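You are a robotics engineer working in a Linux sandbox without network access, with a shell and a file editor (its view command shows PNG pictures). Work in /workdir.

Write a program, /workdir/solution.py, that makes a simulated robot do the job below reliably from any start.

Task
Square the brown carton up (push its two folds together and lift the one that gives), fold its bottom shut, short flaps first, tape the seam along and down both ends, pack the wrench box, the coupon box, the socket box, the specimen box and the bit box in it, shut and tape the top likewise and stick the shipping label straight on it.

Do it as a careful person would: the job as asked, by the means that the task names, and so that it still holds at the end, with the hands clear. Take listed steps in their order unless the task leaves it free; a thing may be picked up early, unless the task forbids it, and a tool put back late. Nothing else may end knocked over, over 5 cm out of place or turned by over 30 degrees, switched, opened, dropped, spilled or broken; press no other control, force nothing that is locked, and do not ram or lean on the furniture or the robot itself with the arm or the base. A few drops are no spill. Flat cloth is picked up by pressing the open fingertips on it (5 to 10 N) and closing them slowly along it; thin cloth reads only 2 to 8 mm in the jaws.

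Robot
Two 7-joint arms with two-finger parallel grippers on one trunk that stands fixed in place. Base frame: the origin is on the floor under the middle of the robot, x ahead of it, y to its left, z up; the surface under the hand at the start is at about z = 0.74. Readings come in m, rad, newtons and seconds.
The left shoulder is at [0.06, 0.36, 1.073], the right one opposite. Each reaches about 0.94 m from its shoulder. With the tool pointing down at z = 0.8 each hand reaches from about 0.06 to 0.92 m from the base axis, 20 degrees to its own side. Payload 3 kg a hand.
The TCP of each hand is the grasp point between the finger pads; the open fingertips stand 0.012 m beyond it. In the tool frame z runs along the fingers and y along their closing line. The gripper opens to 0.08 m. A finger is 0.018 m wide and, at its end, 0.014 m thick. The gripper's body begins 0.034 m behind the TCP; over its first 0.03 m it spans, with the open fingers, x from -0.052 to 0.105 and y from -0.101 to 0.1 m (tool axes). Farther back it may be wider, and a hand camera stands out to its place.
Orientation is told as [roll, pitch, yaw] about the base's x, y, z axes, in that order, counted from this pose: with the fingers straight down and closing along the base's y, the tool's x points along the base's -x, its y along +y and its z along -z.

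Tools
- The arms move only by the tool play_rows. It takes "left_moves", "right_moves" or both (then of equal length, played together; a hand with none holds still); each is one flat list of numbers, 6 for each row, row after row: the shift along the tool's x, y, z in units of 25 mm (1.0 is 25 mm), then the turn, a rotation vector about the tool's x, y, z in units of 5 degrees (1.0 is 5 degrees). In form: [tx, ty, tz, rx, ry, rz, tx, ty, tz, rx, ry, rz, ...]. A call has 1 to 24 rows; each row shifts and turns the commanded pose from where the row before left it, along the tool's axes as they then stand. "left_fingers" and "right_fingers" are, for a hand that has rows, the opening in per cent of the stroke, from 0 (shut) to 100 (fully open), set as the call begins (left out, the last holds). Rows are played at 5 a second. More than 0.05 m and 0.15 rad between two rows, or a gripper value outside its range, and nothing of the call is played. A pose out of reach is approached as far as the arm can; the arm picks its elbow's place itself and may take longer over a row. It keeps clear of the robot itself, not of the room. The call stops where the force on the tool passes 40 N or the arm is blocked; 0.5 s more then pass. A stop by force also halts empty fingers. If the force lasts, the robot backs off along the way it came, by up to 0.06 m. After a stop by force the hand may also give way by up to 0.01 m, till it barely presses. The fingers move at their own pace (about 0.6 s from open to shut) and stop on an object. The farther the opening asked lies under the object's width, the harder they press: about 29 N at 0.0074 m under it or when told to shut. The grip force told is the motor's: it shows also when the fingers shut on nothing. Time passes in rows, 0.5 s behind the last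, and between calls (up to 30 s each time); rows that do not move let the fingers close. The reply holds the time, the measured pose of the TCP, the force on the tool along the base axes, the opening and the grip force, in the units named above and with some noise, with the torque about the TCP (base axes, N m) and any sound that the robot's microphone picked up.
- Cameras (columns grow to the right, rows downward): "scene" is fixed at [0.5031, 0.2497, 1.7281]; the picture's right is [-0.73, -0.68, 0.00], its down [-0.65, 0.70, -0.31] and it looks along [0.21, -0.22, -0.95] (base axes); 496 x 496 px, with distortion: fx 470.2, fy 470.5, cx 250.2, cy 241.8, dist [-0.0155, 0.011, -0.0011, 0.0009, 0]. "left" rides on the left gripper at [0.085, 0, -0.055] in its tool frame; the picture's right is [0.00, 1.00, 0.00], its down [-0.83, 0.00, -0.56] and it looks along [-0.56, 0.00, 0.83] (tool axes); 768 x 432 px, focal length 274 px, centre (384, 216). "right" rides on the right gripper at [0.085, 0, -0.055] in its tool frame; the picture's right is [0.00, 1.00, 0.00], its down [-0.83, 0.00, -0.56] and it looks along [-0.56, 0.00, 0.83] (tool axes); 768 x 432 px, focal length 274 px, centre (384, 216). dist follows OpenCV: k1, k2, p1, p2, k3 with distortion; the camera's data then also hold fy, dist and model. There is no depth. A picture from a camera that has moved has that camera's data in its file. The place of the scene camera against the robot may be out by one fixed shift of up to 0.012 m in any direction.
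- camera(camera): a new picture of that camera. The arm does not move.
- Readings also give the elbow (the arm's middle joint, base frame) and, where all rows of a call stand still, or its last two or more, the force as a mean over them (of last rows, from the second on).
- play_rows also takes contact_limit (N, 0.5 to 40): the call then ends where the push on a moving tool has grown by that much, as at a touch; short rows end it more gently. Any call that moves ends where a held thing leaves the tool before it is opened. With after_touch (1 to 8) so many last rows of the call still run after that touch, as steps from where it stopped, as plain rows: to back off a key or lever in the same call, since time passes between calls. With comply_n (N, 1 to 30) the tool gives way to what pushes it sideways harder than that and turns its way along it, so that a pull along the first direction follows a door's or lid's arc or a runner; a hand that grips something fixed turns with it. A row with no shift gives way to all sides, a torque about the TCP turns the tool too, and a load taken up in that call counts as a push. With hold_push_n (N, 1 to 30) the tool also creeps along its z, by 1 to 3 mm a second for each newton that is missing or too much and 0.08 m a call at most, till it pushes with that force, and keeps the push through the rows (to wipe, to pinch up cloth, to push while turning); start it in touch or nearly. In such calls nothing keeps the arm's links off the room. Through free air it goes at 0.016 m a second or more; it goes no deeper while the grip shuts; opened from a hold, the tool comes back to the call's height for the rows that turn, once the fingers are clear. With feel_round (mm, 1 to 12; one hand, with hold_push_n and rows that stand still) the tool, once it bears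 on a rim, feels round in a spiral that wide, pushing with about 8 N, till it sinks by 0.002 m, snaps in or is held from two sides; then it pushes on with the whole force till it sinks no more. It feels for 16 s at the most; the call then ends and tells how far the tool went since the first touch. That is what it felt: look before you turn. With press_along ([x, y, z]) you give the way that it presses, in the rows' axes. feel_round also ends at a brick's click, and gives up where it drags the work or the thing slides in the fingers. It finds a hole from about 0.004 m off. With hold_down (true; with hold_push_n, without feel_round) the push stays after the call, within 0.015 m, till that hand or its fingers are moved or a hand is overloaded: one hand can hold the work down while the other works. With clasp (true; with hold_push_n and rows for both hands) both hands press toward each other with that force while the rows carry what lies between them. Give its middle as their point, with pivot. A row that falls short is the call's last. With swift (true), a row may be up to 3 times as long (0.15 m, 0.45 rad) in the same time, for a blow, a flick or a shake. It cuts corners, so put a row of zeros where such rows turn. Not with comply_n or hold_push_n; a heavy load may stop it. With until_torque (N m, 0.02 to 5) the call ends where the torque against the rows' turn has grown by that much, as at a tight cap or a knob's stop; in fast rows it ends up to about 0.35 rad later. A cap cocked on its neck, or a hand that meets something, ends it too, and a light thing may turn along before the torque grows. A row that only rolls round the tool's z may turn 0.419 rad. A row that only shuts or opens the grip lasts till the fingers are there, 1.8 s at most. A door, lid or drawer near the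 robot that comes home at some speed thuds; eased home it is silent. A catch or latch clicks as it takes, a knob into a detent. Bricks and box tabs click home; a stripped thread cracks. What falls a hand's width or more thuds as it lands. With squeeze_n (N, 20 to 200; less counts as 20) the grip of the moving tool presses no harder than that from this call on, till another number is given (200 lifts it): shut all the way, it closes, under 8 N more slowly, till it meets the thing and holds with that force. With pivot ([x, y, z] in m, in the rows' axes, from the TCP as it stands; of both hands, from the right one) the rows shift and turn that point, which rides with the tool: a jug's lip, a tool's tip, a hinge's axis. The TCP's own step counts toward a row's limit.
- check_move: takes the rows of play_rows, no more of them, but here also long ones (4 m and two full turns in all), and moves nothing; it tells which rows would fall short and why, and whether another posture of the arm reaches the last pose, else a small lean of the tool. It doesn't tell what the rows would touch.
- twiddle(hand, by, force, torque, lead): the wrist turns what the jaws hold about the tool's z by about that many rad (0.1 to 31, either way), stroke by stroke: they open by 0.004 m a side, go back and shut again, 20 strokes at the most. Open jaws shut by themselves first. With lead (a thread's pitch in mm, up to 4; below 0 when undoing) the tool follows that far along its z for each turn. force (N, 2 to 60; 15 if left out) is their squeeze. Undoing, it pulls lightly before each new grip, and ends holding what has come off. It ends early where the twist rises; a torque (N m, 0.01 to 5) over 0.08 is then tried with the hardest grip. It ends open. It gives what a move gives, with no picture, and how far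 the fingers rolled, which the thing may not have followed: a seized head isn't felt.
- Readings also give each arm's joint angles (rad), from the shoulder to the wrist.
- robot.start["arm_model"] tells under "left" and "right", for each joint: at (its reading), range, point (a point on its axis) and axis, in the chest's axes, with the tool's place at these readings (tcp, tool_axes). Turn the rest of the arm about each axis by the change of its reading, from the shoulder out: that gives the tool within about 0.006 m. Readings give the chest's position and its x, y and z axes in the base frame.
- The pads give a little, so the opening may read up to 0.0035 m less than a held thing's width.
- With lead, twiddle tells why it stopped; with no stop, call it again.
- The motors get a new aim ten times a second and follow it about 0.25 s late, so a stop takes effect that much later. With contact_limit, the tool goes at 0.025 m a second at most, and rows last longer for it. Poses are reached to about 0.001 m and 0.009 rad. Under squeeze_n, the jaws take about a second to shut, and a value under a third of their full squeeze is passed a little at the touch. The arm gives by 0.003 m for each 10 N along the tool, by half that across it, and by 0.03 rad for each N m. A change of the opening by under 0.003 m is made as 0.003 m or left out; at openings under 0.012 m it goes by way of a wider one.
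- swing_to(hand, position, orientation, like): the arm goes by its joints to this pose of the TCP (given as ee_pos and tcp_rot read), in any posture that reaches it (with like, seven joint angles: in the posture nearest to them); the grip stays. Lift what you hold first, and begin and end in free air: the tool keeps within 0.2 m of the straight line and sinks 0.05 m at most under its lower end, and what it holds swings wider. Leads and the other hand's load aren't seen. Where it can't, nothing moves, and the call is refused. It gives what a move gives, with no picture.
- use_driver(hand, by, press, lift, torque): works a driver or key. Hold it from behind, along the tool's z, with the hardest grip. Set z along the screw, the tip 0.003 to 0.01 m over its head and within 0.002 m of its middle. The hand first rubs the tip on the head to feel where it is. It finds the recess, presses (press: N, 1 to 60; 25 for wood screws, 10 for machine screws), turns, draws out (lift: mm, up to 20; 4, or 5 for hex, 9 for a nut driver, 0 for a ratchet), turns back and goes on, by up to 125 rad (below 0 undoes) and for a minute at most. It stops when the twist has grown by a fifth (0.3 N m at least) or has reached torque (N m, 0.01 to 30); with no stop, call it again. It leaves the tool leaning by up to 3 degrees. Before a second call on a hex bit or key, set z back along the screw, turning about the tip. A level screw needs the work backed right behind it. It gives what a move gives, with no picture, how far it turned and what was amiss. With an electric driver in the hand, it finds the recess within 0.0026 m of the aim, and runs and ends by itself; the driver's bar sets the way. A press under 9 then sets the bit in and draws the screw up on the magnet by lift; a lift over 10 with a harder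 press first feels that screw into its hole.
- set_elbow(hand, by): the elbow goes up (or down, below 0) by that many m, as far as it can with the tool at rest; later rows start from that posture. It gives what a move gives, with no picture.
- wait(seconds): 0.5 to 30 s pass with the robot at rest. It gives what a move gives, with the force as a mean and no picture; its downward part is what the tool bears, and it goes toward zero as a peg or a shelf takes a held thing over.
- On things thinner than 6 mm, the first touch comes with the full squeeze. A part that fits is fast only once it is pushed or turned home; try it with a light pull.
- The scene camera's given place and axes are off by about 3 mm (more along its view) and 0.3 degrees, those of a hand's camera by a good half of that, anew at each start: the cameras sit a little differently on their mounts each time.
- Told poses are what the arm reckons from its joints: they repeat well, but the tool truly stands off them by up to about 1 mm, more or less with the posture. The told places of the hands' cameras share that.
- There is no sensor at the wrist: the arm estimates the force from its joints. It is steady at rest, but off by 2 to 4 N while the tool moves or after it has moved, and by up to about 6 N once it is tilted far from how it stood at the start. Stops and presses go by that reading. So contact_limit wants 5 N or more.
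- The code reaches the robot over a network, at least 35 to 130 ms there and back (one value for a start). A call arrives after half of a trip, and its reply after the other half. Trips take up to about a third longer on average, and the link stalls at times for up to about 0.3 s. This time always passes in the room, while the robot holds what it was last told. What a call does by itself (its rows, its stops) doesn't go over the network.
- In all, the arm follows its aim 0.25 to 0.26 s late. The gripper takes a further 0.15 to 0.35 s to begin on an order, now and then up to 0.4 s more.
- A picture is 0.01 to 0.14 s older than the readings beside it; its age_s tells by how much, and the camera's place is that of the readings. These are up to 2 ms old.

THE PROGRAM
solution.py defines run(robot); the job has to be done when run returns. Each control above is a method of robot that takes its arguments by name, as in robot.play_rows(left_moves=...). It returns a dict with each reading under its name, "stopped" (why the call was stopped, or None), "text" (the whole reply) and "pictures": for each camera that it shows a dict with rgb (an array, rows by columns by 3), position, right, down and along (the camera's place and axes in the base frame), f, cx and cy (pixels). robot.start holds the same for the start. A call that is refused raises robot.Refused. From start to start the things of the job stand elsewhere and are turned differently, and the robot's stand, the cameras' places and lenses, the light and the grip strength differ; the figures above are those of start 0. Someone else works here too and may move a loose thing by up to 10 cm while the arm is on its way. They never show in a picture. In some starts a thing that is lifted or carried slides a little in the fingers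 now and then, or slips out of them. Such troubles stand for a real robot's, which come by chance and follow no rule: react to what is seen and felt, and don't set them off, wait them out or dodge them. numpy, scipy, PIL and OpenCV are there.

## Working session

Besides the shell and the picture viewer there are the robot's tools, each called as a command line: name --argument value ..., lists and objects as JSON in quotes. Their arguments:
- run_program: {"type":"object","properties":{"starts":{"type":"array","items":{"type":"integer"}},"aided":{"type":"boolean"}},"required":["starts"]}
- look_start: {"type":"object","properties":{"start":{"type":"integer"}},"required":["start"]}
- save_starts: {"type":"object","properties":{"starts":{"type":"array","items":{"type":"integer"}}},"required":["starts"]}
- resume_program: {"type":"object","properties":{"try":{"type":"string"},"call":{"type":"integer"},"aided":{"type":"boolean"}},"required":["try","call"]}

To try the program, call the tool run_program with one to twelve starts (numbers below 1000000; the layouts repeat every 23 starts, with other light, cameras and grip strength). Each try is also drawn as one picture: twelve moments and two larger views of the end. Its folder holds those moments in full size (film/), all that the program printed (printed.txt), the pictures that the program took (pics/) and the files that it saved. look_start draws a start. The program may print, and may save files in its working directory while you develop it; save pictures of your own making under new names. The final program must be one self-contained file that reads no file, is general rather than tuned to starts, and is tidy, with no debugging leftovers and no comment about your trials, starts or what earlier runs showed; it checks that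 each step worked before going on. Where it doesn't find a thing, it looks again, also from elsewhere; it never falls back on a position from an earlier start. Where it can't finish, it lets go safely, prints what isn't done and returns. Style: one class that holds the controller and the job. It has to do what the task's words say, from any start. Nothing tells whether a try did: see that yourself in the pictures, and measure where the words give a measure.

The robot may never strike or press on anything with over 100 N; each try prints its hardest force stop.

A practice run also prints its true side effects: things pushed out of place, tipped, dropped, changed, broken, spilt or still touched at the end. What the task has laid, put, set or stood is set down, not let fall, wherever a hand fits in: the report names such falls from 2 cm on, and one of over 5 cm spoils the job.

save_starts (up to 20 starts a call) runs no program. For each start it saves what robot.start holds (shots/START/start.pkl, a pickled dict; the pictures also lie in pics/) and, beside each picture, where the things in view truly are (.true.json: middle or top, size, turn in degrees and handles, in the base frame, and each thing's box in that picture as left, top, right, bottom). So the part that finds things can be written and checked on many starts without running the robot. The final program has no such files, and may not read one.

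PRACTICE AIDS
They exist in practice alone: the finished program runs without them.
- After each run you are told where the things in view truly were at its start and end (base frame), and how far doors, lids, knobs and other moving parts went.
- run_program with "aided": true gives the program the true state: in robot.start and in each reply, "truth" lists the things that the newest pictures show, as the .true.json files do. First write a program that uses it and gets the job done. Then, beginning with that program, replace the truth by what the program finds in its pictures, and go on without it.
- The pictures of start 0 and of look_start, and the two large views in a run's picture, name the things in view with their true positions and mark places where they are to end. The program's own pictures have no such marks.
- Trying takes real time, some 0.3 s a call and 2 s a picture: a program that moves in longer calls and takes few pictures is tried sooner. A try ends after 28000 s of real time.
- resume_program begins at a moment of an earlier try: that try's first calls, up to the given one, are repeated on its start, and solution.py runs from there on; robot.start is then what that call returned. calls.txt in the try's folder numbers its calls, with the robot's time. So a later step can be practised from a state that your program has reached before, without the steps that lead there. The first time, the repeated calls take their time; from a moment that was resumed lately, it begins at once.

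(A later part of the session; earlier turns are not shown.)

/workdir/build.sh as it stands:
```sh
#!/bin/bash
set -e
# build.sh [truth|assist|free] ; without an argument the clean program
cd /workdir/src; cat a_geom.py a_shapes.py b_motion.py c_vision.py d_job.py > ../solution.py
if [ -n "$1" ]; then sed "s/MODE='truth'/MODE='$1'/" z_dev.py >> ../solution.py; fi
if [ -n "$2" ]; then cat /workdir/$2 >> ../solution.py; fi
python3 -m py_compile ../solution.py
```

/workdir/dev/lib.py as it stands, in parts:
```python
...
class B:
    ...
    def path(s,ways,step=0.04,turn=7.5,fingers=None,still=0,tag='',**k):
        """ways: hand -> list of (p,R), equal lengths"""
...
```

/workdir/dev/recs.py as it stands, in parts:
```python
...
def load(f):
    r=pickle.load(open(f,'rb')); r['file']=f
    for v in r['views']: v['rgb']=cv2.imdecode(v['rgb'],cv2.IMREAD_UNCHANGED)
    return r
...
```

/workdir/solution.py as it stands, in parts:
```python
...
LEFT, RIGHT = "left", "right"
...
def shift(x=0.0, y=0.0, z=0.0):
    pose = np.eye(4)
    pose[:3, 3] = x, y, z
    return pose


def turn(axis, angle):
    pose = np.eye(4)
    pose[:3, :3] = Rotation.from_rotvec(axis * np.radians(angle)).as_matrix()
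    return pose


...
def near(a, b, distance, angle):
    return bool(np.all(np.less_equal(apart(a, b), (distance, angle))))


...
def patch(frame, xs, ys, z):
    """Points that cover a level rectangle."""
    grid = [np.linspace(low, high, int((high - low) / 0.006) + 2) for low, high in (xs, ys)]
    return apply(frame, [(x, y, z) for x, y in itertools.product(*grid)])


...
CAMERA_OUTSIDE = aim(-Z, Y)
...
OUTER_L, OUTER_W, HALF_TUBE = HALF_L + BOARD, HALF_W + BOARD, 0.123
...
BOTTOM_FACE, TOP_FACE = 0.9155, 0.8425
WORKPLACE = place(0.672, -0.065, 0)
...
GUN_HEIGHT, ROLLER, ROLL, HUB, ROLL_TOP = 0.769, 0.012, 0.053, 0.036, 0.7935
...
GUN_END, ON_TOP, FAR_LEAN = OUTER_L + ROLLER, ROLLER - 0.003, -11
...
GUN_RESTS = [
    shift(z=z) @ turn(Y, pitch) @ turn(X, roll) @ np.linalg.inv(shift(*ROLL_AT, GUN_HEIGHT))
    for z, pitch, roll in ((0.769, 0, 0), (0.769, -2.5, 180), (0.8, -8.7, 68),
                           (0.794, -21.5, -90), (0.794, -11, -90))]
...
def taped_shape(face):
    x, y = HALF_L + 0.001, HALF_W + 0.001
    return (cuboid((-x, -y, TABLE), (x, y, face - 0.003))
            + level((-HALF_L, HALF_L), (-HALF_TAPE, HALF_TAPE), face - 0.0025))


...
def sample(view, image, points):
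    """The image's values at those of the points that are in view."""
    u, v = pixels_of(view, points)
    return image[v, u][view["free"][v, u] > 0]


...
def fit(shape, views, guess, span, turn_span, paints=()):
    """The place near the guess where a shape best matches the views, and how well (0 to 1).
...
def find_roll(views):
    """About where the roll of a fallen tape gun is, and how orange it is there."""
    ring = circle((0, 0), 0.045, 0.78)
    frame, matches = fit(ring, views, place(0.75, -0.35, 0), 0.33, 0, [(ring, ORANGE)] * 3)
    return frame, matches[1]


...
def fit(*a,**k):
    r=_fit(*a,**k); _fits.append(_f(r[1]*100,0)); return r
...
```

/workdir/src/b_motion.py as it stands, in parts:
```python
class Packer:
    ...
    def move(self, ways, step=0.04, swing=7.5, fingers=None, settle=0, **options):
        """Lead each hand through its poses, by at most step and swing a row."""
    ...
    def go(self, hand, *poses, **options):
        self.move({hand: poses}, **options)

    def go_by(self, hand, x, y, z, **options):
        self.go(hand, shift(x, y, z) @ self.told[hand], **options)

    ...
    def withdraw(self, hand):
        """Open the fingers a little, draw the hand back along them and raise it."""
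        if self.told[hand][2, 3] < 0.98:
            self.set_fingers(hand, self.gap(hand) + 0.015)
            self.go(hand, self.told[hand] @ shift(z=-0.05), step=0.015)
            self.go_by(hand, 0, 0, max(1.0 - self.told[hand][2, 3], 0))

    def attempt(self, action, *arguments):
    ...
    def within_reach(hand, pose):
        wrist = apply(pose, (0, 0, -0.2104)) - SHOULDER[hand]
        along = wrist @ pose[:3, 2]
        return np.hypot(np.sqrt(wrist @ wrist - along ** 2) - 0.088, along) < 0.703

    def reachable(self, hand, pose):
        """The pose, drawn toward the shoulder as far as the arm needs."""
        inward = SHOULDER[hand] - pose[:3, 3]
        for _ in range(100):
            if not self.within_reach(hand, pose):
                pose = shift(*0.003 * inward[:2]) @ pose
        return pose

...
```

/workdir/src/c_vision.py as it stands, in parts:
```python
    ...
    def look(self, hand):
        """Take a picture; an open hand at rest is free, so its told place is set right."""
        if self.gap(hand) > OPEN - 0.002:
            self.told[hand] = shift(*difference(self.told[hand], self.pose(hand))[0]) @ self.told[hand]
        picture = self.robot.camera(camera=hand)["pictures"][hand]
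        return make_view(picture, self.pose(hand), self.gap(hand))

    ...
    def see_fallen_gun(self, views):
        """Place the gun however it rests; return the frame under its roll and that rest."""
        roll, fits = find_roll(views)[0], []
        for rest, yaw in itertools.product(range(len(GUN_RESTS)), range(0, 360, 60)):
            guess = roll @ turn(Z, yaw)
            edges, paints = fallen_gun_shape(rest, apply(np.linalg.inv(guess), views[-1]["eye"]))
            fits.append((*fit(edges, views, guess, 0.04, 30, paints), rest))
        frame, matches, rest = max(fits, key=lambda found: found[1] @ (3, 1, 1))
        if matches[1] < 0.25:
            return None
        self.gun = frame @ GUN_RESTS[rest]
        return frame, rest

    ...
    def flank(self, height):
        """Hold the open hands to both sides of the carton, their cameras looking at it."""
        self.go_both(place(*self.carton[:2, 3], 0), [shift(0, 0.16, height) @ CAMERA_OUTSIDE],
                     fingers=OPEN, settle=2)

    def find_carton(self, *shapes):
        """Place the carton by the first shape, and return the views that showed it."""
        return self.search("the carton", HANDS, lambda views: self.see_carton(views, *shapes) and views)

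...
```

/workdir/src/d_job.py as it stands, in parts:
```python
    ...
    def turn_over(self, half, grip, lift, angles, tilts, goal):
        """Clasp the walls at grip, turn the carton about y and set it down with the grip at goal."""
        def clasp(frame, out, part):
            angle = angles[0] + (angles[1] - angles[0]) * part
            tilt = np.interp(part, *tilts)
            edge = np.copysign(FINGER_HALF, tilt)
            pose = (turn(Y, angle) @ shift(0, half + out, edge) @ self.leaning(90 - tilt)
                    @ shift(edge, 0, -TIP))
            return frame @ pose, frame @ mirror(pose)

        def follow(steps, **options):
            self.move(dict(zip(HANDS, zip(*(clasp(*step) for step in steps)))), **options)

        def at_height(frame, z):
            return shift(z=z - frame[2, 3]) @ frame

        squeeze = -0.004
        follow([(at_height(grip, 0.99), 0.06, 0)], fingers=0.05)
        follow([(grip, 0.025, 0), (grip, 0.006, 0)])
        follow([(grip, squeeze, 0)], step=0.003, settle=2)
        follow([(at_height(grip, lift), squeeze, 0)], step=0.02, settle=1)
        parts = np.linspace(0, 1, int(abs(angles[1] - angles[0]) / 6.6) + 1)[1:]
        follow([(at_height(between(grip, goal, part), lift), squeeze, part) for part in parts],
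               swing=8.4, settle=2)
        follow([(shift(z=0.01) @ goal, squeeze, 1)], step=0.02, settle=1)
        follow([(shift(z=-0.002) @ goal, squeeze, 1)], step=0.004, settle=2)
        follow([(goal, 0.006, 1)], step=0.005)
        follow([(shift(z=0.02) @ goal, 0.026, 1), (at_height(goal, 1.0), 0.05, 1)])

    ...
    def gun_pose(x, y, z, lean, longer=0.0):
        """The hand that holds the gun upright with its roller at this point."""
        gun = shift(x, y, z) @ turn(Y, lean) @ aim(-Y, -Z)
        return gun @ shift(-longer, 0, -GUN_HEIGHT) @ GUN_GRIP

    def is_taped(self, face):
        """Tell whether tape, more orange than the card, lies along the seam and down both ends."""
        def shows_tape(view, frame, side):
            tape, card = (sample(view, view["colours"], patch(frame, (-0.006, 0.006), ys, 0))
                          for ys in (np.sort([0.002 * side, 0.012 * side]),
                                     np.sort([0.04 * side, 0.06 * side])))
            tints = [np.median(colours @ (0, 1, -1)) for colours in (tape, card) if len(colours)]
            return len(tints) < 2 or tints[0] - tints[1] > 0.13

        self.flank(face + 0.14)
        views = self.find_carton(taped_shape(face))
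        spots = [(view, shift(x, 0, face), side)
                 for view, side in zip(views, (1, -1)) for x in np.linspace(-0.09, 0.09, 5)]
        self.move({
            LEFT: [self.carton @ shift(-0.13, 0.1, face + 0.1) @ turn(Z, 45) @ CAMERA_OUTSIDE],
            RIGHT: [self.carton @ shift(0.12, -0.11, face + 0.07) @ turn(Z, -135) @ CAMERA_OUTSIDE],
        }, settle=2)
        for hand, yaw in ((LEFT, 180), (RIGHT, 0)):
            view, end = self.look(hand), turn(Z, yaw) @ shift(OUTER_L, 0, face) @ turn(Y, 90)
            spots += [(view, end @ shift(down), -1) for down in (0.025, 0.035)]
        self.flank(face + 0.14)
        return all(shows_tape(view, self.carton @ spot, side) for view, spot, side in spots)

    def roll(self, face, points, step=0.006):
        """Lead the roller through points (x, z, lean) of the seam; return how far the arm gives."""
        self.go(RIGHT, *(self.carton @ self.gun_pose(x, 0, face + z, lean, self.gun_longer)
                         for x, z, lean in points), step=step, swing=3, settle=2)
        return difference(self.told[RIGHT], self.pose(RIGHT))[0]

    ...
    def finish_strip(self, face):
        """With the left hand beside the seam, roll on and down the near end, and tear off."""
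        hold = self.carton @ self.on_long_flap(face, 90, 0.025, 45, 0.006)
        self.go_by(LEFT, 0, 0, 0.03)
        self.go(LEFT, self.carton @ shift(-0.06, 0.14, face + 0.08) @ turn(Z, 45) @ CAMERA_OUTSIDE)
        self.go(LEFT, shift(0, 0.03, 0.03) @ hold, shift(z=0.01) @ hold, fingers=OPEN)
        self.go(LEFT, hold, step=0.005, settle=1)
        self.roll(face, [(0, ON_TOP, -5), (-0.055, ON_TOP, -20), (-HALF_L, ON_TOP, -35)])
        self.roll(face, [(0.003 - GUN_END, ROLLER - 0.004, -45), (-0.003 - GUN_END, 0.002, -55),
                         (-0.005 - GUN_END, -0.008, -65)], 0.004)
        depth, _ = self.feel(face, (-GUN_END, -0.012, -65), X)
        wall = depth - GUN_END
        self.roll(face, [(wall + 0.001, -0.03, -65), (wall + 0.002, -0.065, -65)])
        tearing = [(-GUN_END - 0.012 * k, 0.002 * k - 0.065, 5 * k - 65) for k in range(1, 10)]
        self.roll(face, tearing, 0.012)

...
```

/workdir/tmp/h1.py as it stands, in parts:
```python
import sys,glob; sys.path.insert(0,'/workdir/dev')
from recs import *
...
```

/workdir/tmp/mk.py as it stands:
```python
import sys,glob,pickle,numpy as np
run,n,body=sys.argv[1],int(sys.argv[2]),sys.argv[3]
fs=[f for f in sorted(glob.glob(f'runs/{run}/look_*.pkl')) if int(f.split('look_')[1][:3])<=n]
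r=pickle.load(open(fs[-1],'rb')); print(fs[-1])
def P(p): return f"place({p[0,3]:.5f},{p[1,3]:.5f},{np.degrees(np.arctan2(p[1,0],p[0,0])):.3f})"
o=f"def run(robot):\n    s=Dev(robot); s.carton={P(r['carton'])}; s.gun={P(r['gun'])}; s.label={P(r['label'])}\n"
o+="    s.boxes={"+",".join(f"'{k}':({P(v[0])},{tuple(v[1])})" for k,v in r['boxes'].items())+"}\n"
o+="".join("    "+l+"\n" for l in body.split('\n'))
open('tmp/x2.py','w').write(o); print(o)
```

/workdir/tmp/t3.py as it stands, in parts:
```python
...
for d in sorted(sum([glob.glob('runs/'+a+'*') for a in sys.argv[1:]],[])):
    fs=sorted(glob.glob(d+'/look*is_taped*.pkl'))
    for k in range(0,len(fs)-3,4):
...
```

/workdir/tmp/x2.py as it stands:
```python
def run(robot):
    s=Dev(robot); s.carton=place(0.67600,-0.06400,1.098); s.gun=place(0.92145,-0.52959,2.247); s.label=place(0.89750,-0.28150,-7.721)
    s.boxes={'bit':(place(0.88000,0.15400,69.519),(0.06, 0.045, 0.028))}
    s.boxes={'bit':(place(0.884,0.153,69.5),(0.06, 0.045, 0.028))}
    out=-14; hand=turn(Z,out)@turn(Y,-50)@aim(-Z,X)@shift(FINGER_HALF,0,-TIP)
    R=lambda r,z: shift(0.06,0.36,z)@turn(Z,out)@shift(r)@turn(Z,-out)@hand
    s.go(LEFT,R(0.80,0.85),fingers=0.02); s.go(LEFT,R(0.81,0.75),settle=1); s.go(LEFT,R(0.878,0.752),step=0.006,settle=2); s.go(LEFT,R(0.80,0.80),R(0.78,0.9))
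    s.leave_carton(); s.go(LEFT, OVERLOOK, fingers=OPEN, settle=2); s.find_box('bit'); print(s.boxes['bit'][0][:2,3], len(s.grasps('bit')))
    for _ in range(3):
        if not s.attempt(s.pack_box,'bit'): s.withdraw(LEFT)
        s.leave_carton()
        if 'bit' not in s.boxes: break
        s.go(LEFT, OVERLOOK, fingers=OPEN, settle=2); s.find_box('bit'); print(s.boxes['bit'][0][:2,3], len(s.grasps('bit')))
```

View /workdir/tmp/m.png

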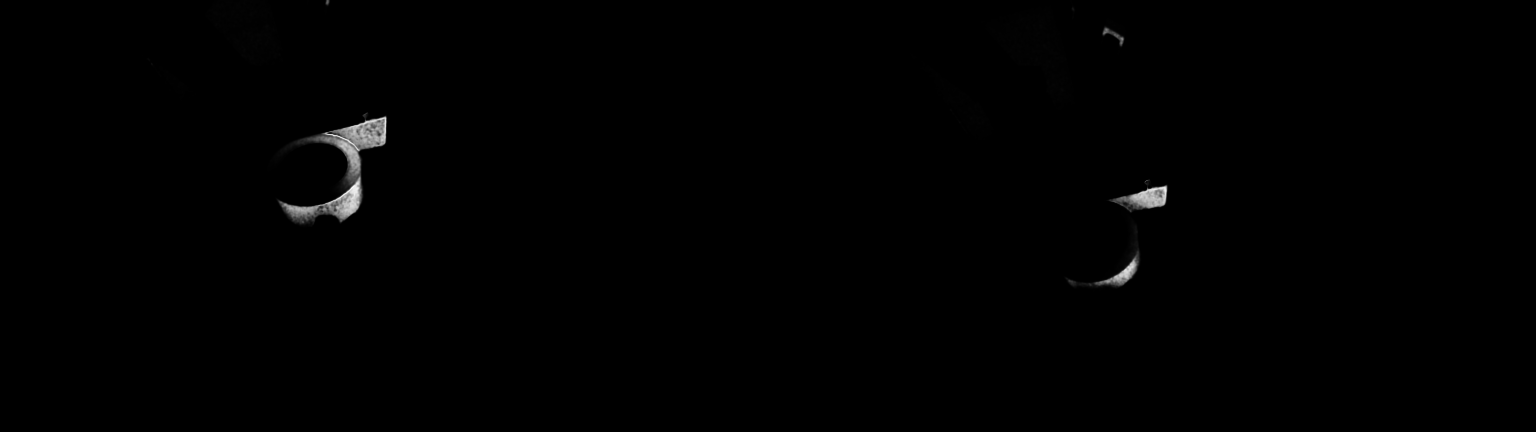

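```bash
cd /workdir; cp -r src tmp/src_112; cat > tmp/ed1.py <<'E'
import sys,re; sys.path.insert(0,'dev'); from ed import sub
sub('c_vision.py','''        roll, fits = find_roll(views)[0], []
        for rest, yaw in itertools.product(range(len(GUN_RESTS)), range(0, 360, 60)):
''','''        rolls, fits = [], []
        for some in (views, views[:1], views[1:]):
            roll = find_roll(some)[0]
            if not any(near(roll, other, 0.03, 180) for other in rolls):
                rolls.append(roll)
        for roll, rest, yaw in itertools.product(rolls, range(len(GUN_RESTS)), range(0, 360, 60)):
''')
sub('b_motion.py','''            self.go_by(hand, 0, 0, max(1.0 - self.told[hand][2, 3], 0))
''','''            rise = shift(z=max(1.0 - self.told[hand][2, 3], 0))
            self.go(hand, self.reachable(hand, rise @ self.told[hand]))
''')
sub('d_job.py','''        parts = np.linspace(0, 1, int(abs(angles[1] - angles[0]) / 6.6) + 1)[1:]
''','''        parts = np.linspace(0, 1, max(int(abs(angles[1] - angles[0]) / 6.6), 6) + 1)[1:]
''')
s=open('src/d_job.py').read()
a=s.index('    def is_taped'); b=s.index('    def roll(')
s=s[:a]+'''    def find_taped_carton(self, face):
        """Look at the carton from both sides, once it is back in the gun's reach."""
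        self.flank(face + 0.14)
        views = self.find_carton(taped_shape(face))
        far_end = self.carton @ self.gun_pose(GUN_END + 0.01, 0, face - 0.062, FAR_LEAN)
        if self.within_reach(RIGHT, far_end):
            return views
        grip = shift(z=face - 0.023)
        self.turn_over(OUTER_W, self.carton @ grip, face - 0.013, (0, 0), ((0, 1), (47, 47)),
                       WORKPLACE @ grip)
        self.carton = WORKPLACE
        self.flank(face + 0.14)
        return self.find_carton(taped_shape(face))

    def is_taped(self, face):
        """Tell whether tape, more orange than the card, lies along the seam and down both ends."""
        def shows_tape(view, frame, side):
            tape, card = (sample(view, view["colours"], patch(frame, (-0.006, 0.006), ys, 0))
                          for ys in (np.sort([0.002 * side, 0.012 * side]),
                                     np.sort([0.04 * side, 0.06 * side])))
            tints = [np.median(colours @ (0, 1, -1)) for colours in (tape, card) if len(colours)]
            return len(tints) < 2 or tints[0] - tints[1] > 0.13

        views = self.find_taped_carton(face)
        spots = [(view, self.carton @ shift(x, 0, face), side)
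                 for view, side in zip(views, (1, -1)) for x in np.linspace(-0.09, 0.09, 5)]
        corners = {LEFT: shift(-0.13, 0.1, face + 0.1) @ turn(Z, 45),
                   RIGHT: shift(0.12, -0.11, face + 0.07) @ turn(Z, -135)}
        self.move({hand: [self.reachable(hand, self.carton @ corner @ CAMERA_OUTSIDE)]
                   for hand, corner in corners.items()}, settle=2)
        for hand, yaw in ((LEFT, 180), (RIGHT, 0)):
            view = self.look(hand)
            frame = fit(taped_shape(face), [view], self.carton, 0.015, 3)[0]
            end = frame @ turn(Z, yaw) @ shift(OUTER_L, 0, face) @ turn(Y, 90)
            spots += [(view, end @ shift(down), -1) for down in (0.025, 0.035)]
        self.flank(face + 0.14)
        return all(shows_tape(*spot) for spot in spots)

'''+s[b:]
open('src/d_job.py','w').write(s)
sub('d_job.py','''        self.roll(face, [(0.003 - GUN_END, ROLLER - 0.004, -45), (-0.003 - GUN_END, 0.002, -55),
                         (-0.005 - GUN_END, -0.008, -65)], 0.004)
''','''        self.roll(face, [(0.003 - GUN_END, ROLLER - 0.004, -45), (-0.003 - GUN_END, 0.002, -55)], 0.004)
        for _ in range(4):
            self.roll(face, [(-0.005 - GUN_END, -0.008, -65)], 0.004)
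            if self.reading["right_contact_force"][2] < 7:
                break
            self.carton = self.carton @ shift(-0.006)
''')
sub('d_job.py','''        """With the left hand beside the seam, roll on and down the near end, and tear off."""
''','''        """With the left hand beside the seam, roll on and down the near end, and tear off.

        As long as the roller still bears on the top, the end is nearer than it was seen.
        """
''')
E
python3 tmp/ed1.py; ./build.sh dev; cp solution.py tmp/sol_off.py; nproc
cat > tmp/t4.py <<'E'
import sys,glob; sys.path.insert(0,'/workdir/dev')
from recs import *
from solution import *
from multiprocessing import Pool
def job(fs):
    rs=[load(f) for f in fs]; vs=[views(r)[0] for r in rs]; C=rs[1]['carton']; face=BOTTOM_FACE if vs[0]['eye'][2]>1.04 else TOP_FACE
    def tint(v,fr,ys):
        c=sample(v,v['colours'],patch(fr,(-0.006,0.006),ys,0))
        return np.median(c@(0,1,-1)) if len(c) else np.nan
    o=[fs[0][5:26]]
    for v,yaw in zip(vs,(180,0)):
        F=fit(taped_shape(face),[v],C,0.015,3)[0]; d=np.linalg.inv(C)@F
        o.append(f"d{(d[:2,3]*1e3).round().astype(int).tolist()}")
        for G in (C,F):
            o.append(str([round(float(tint(v,fr,(-0.012,-0.002))-tint(v,fr,(-0.06,-0.04))),2) for z in (0.025,0.035) for fr in [G@turn(Z,yaw)@shift(OUTER_L,0,face-z)@turn(Y,90)]]))
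    return ' '.join(o).replace(', ',',')
J=[]
for d in sorted(sum([glob.glob('runs/'+a+'*') for a in sys.argv[1:]],[])):
    fs=sorted(glob.glob(d+'/look*is_taped*.pkl'))
    J+=[fs[k+2:k+4] for k in range(0,len(fs)-3,4)]
with Pool(4) as p:
    for o in p.imap(job,J): print(o)
E
OMP_NUM_THREADS=1 python3 tmp/t4.py 112_ 102_start138 102_start134 102_start127
```

```text
2
102_start127/look_174 d[-6,-1] [0.38,0.35] [0.36,0.34] d[3,0] [0.38,0.38] [0.37,0.35]
102_start127/look_366 d[-6,1] [0.39,0.38] [0.36,0.36] d[1,-1] [0.35,0.35] [0.35,0.36]
102_start134/look_259 d[-3,-3] [0.42,0.41] [0.4,0.4] d[2,2] [0.03,0.0] [0.01,0.0]
102_start138/look_126 d[-3,-1] [0.39,0.36] [0.37,0.37] d[1,2] [0.01,0.0] [0.0,-0.0]
102_start138/look_181 d[-3,-1] [0.4,0.39] [0.39,0.38] d[2,2] [0.04,0.01] [-0.0,-0.0]
102_start138/look_338 d[-3,-2] [0.46,0.44] [0.44,0.43] d[1,4] [0.02,0.0] [0.01,0.0]
102_start138/look_393 d[-3,-2] [0.47,0.45] [0.45,0.44] d[2,4] [0.35,0.32] [0.32,0.2]
112_start139/look_141 d[-2,-2] [0.46,0.44] [0.46,0.44] d[2,10] [0.35,0.4] [0.31,0.34]
112_start139/look_322 d[-1,-2] [0.45,0.44] [0.44,0.44] d[0,8] [0.37,0.37] [0.37,0.38]
112_start140/look_123 d[-5,-1] [0.42,0.41] [0.41,0.39] d[0,1] [0.37,0.37] [0.37,0.37]
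112_start140/look_316 d[-6,0] [0.43,0.42] [0.42,0.42] d[1,-1] [0.37,0.37] [0.37,0.37]
112_start141/look_123 d[-2,0] [0.4,0.39] [0.4,0.39] d[2,5] [0.31,0.33] [0.29,0.31]
112_start141/look_305 d[-2,0] [0.43,0.42] [0.42,0.41] d[-1,2] [0.35,0.34] [0.35,0.34]
112_start142/look_244 d[-7,-2] [0.43,0.42] [0.41,0.4] d[1,4] [0.3,0.31] [0.28,0.31]
112_start142/look_425 d[-5,-1] [0.44,0.43] [0.42,0.41] d[2,2] [0.36,0.36] [0.35,0.35]
112_start144/look_123 d[-1,-1] [0.63,0.63] [0.63,0.62] d[5,0] [0.29,0.33] [0.26,0.3]
112_start144/look_289 d[-6,1] [0.63,0.63] [0.63,0.61] d[2,-2] [0.44,0.43] [0.43,0.43]
112_start145/look_124 d[-9,-1] [0.47,0.45] [0.43,0.42] d[4,0] [0.31,0.34] [0.31,0.34]
112_start145/look_293 d[-2,-1] [0.44,0.44] [0.44,0.43] d[8,-1] [0.14,0.04] [0.33,0.33]
112_start145/look_345 d[-3,0] [0.45,0.45] [0.44,0.43] d[9,-1] [0.12,0.02] [0.3,0.3]
112_start145/look_397 d[-2,0] [0.44,0.43] [0.43,0.43] d[9,-1] [0.11,0.02] [0.33,0.32]
112_start145/look_450 d[-1,0] [0.45,0.45] [0.45,0.44] d[10,-1] [0.15,0.03] [0.33,0.32]
112_start145/look_503 d[-2,-1] [0.46,0.46] [0.45,0.45] d[9,-1] [0.12,0.02] [0.31,0.31]
112_start145/look_556 d[-2,0] [0.47,0.47] [0.46,0.46] d[8,-1] [0.11,0.04] [0.32,0.33]
112_start145/look_609 d[-2,-1] [0.47,0.46] [0.46,0.45] d[8,-1] [0.21,0.14] [0.35,0.34]
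112_start146/look_126 d[0,1] [0.43,0.43] [0.43,0.42] d[4,0] [0.25,0.31] [0.25,0.31]
112_start146/look_293 d[-2,3] [0.4,0.38] [0.39,0.39] d[0,-1] [0.35,0.35] [0.35,0.35]
112_start147/look_124 d[-5,0] [0.39,0.38] [0.37,0.35] d[2,0] [0.38,0.38] [0.38,0.38]
112_start147/look_290 d[-8,1] [0.43,0.42] [0.38,0.39] d[-1,0] [0.36,0.36] [0.36,0.37]
112_start148/look_125 d[-4,0] [0.33,0.31] [0.31,0.3] d[0,-1] [0.35,0.35] [0.36,0.37]
112_start149/look_160 d[-7,1] [0.5,0.49] [0.47,0.46] d[2,0] [0.35,0.36] [0.35,0.36]
112_start149/look_326 d[-5,0] [0.51,0.51] [0.5,0.49] d[4,-5] [0.35,0.34] [0.33,0.34]
112_start150/look_124 d[-3,-2] [0.4,0.39] [0.39,0.37] d[4,3] [0.36,0.37] [0.34,0.34]
112_start150/look_291 d[-1,-1] [0.43,0.43] [0.44,0.42] d[2,-1] [0.37,0.35] [0.35,0.34]
```

```bash
cd /workdir; python3 tmp/mk.py 112_start148 249 "s.told[LEFT]=shift(-0.0015,0.0021,-0.0048)@s.told[LEFT]
s.told[RIGHT]=shift(0.0006,-0.0006,-0.0011)@s.told[RIGHT]
s.gun=place(0.893,-0.504,9.2); s.gun_home=s.gun; s.find_gun=lambda: None
s.attempt(s.start_strip,TOP_FACE); del s.find_gun
s.attempt(s.finish_strip,TOP_FACE); print(s.carton[:2,3])
s.go_by(LEFT, 0, 0, 0.02); s.go_by(LEFT, 0, 0.1, 0.08); s.attempt(s.put_gun_back); print(s.is_taped(TOP_FACE),s.carton[:2,3],yaw_of(s.carton))
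g=shift(z=TOP_FACE-0.023); s.turn_over(OUTER_W,s.carton@g,TOP_FACE-0.013,(0,0),((0,1),(47,47)),place(0.716,-0.045,6)@g); s.carton=place(0.69,-0.06,0)
print(s.is_taped(TOP_FACE),s.carton[:2,3],yaw_of(s.carton))"; ./build.sh dev tmp/x2.py
```

```text
runs/112_start148/look_249_find_gun.pkl
def run(robot):
    s=Dev(robot); s.carton=place(0.67450,-0.05900,0.659); s.gun=place(0.89302,-0.50345,9.404); s.label=place(0.89200,-0.34550,0.483)
    s.boxes={}
    s.told[LEFT]=shift(-0.0015,0.0021,-0.0048)@s.told[LEFT]
    s.told[RIGHT]=shift(0.0006,-0.0006,-0.0011)@s.told[RIGHT]
    s.gun=place(0.893,-0.504,9.2); s.gun_home=s.gun; s.find_gun=lambda: None
    s.attempt(s.start_strip,TOP_FACE); del s.find_gun
    s.attempt(s.finish_strip,TOP_FACE); print(s.carton[:2,3])
    s.go_by(LEFT, 0, 0, 0.02); s.go_by(LEFT, 0, 0.1, 0.08); s.attempt(s.put_gun_back); print(s.is_taped(TOP_FACE),s.carton[:2,3],yaw_of(s.carton))
    g=shift(z=TOP_FACE-0.023); s.turn_over(OUTER_W,s.carton@g,TOP_FACE-0.013,(0,0),((0,1),(47,47)),place(0.716,-0.045,6)@g); s.carton=place(0.69,-0.06,0)
    print(s.is_taped(TOP_FACE),s.carton[:2,3],yaw_of(s.carton))
```

resume_program --try "112_start148" --call 249

```text
start 148: the program ran to its end; ended at 713 s after 72 calls; force stops 0; side effects: none; picture: runs/113_start148/film.png
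truly, at the start (base frame, m): brown carton middle [0.72, -0.01, 0.742], turned -90.0 degrees; wrench box middle [0.755, 0.295, 0.751], turned 1.0 degrees; brown carton inside top [0.678, -0.01, 0.818], turned -90.0 degrees; coupon box middle [0.71, 0.195, 0.752], turned -92.0 degrees; socket box middle [0.625, 0.195, 0.756], turned -87.0 degrees; specimen box middle [0.79, 0.195, 0.755], turned -86.0 degrees; bit box middle [0.87, 0.195, 0.754], turned -93.0 degrees; shipping label middle [0.893, -0.345, 0.815], turned -90.0 degrees; brown carton back bottom flap middle [0.634, -0.16, 0.751], turned to 0.0 degrees (shut 90.0, open 0.0); brown carton back wall middle [0.72, -0.16, 0.751], turned to 178.0 degrees (shut 90.0, open 0.0); brown carton back top flap middle [0.806, -0.16, 0.751], turned to 0.0 degrees (shut 90.0, open 0.0); red tape gun middle [0.744, -0.476, 0.769], turned 10.0 degrees; brown carton left bottom flap middle [0.638, 0.02, 0.748], turned to 0.0 degrees (shut 90.0, open 0.0); brown carton front bottom flap middle [0.634, -0.01, 0.742], turned to 0.0 degrees (shut 90.0, open 0.0); brown carton left wall middle [0.72, 0.02, 0.748], turned to 2.0 degrees (shut 90.0, open 0.0); label feeder middle [0.926, -0.345, 0.777], turned -90.0 degrees
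truly, at the end (base frame, m): brown carton middle [0.671, 0.013, 0.79], turned 0.0 degrees; shipping label middle [0.893, -0.345, 0.815], turned -90.0 degrees; brown carton back top flap middle [0.674, -0.103, 0.838], turned to 89.4 degrees (shut 90.0, open 0.0); brown carton front top flap middle [0.671, -0.025, 0.838], turned to 89.5 degrees (shut 90.0, open 0.0); brown carton back wall middle [0.674, -0.141, 0.79], turned to 91.2 degrees (shut 90.0, open 0.0); brown carton right top flap middle [0.741, -0.064, 0.834], turned to 89.7 degrees (shut 90.0, open 0.0); brown carton left top flap middle [0.604, -0.063, 0.834], turned to 89.7 degrees (shut 90.0, open 0.0); brown carton left wall middle [0.566, -0.064, 0.79], turned to 88.8 degrees (shut 90.0, open 0.0); brown carton right wall middle [0.779, -0.064, 0.79], turned to 88.8 degrees (shut 90.0, open 0.0); red tape gun middle [0.748, -0.478, 0.769], turned 9.0 degrees; label feeder middle [0.926, -0.345, 0.777], turned -90.0 degrees
truly, parts that move: brown carton back bottom flap turns from 90 (shut) to 0 (open) degrees: 0 at the start, -2.2 to 90.4 on the way, 90 at the end; brown carton back wall turns from 90 (shut) to 0 (open) degrees: 178 at the start, 45 to 178 on the way, 91.2 at the end; brown carton back top flap turns from 90 (shut) to 0 (open) degrees: 0 at the start, -144.4 to 89.6 on the way, 89.4 at the end; brown carton left bottom flap turns from 90 (shut) to 0 (open) degrees: 0 at the start, 0 to 152.6 on the way, 89.7 at the end; brown carton front bottom flap turns from 90 (shut) to 0 (open) degrees: 0 at the start, 0 to 90.4 on the way, 90 at the end; brown carton left wall turns from 90 (shut) to 0 (open) degrees: 2 at the start, 2 to 135 on the way, 88.8 at the end; brown carton left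 top flap turns from 90 (shut) to 0 (open) degrees: 0 at the start, 0 to 112.4 on the way, 89.7 at the end; brown carton front top flap turns from 90 (shut) to 0 (open) degrees: 0 at the start, -140.6 to 89.5 on the way, 89.5 at the end
m [34 158] m [34 162] feel 2/2.2 feel 2/3.2 [ 0.6745 -0.059 ]
G44; True [ 0.672  -0.0565] 1.0982798791744697
True [ 0.6725 -0.061 ] 0.8785677534756529
```

```bash
cd /workdir && ./build.sh && wc solution.py && awk 'length>104 {print FILENAME": "FNR": "length}' solution.py; python3 -m pyflakes solution.py 2>&1 | head; cat build.sh
```

```text
 1685  9269 80628 solution.py
python3.13: No module named pyflakes
#!/bin/bash
set -e
# build.sh [truth|assist|free] ; without an argument the clean program
cd /workdir/src; cat a_geom.py a_shapes.py b_motion.py c_vision.py d_job.py > ../solution.py
if [ -n "$1" ]; then sed "s/MODE='truth'/MODE='$1'/" z_dev.py >> ../solution.py; fi
if [ -n "$2" ]; then cat /workdir/$2 >> ../solution.py; fi
python3 -m py_compile ../solution.py
```

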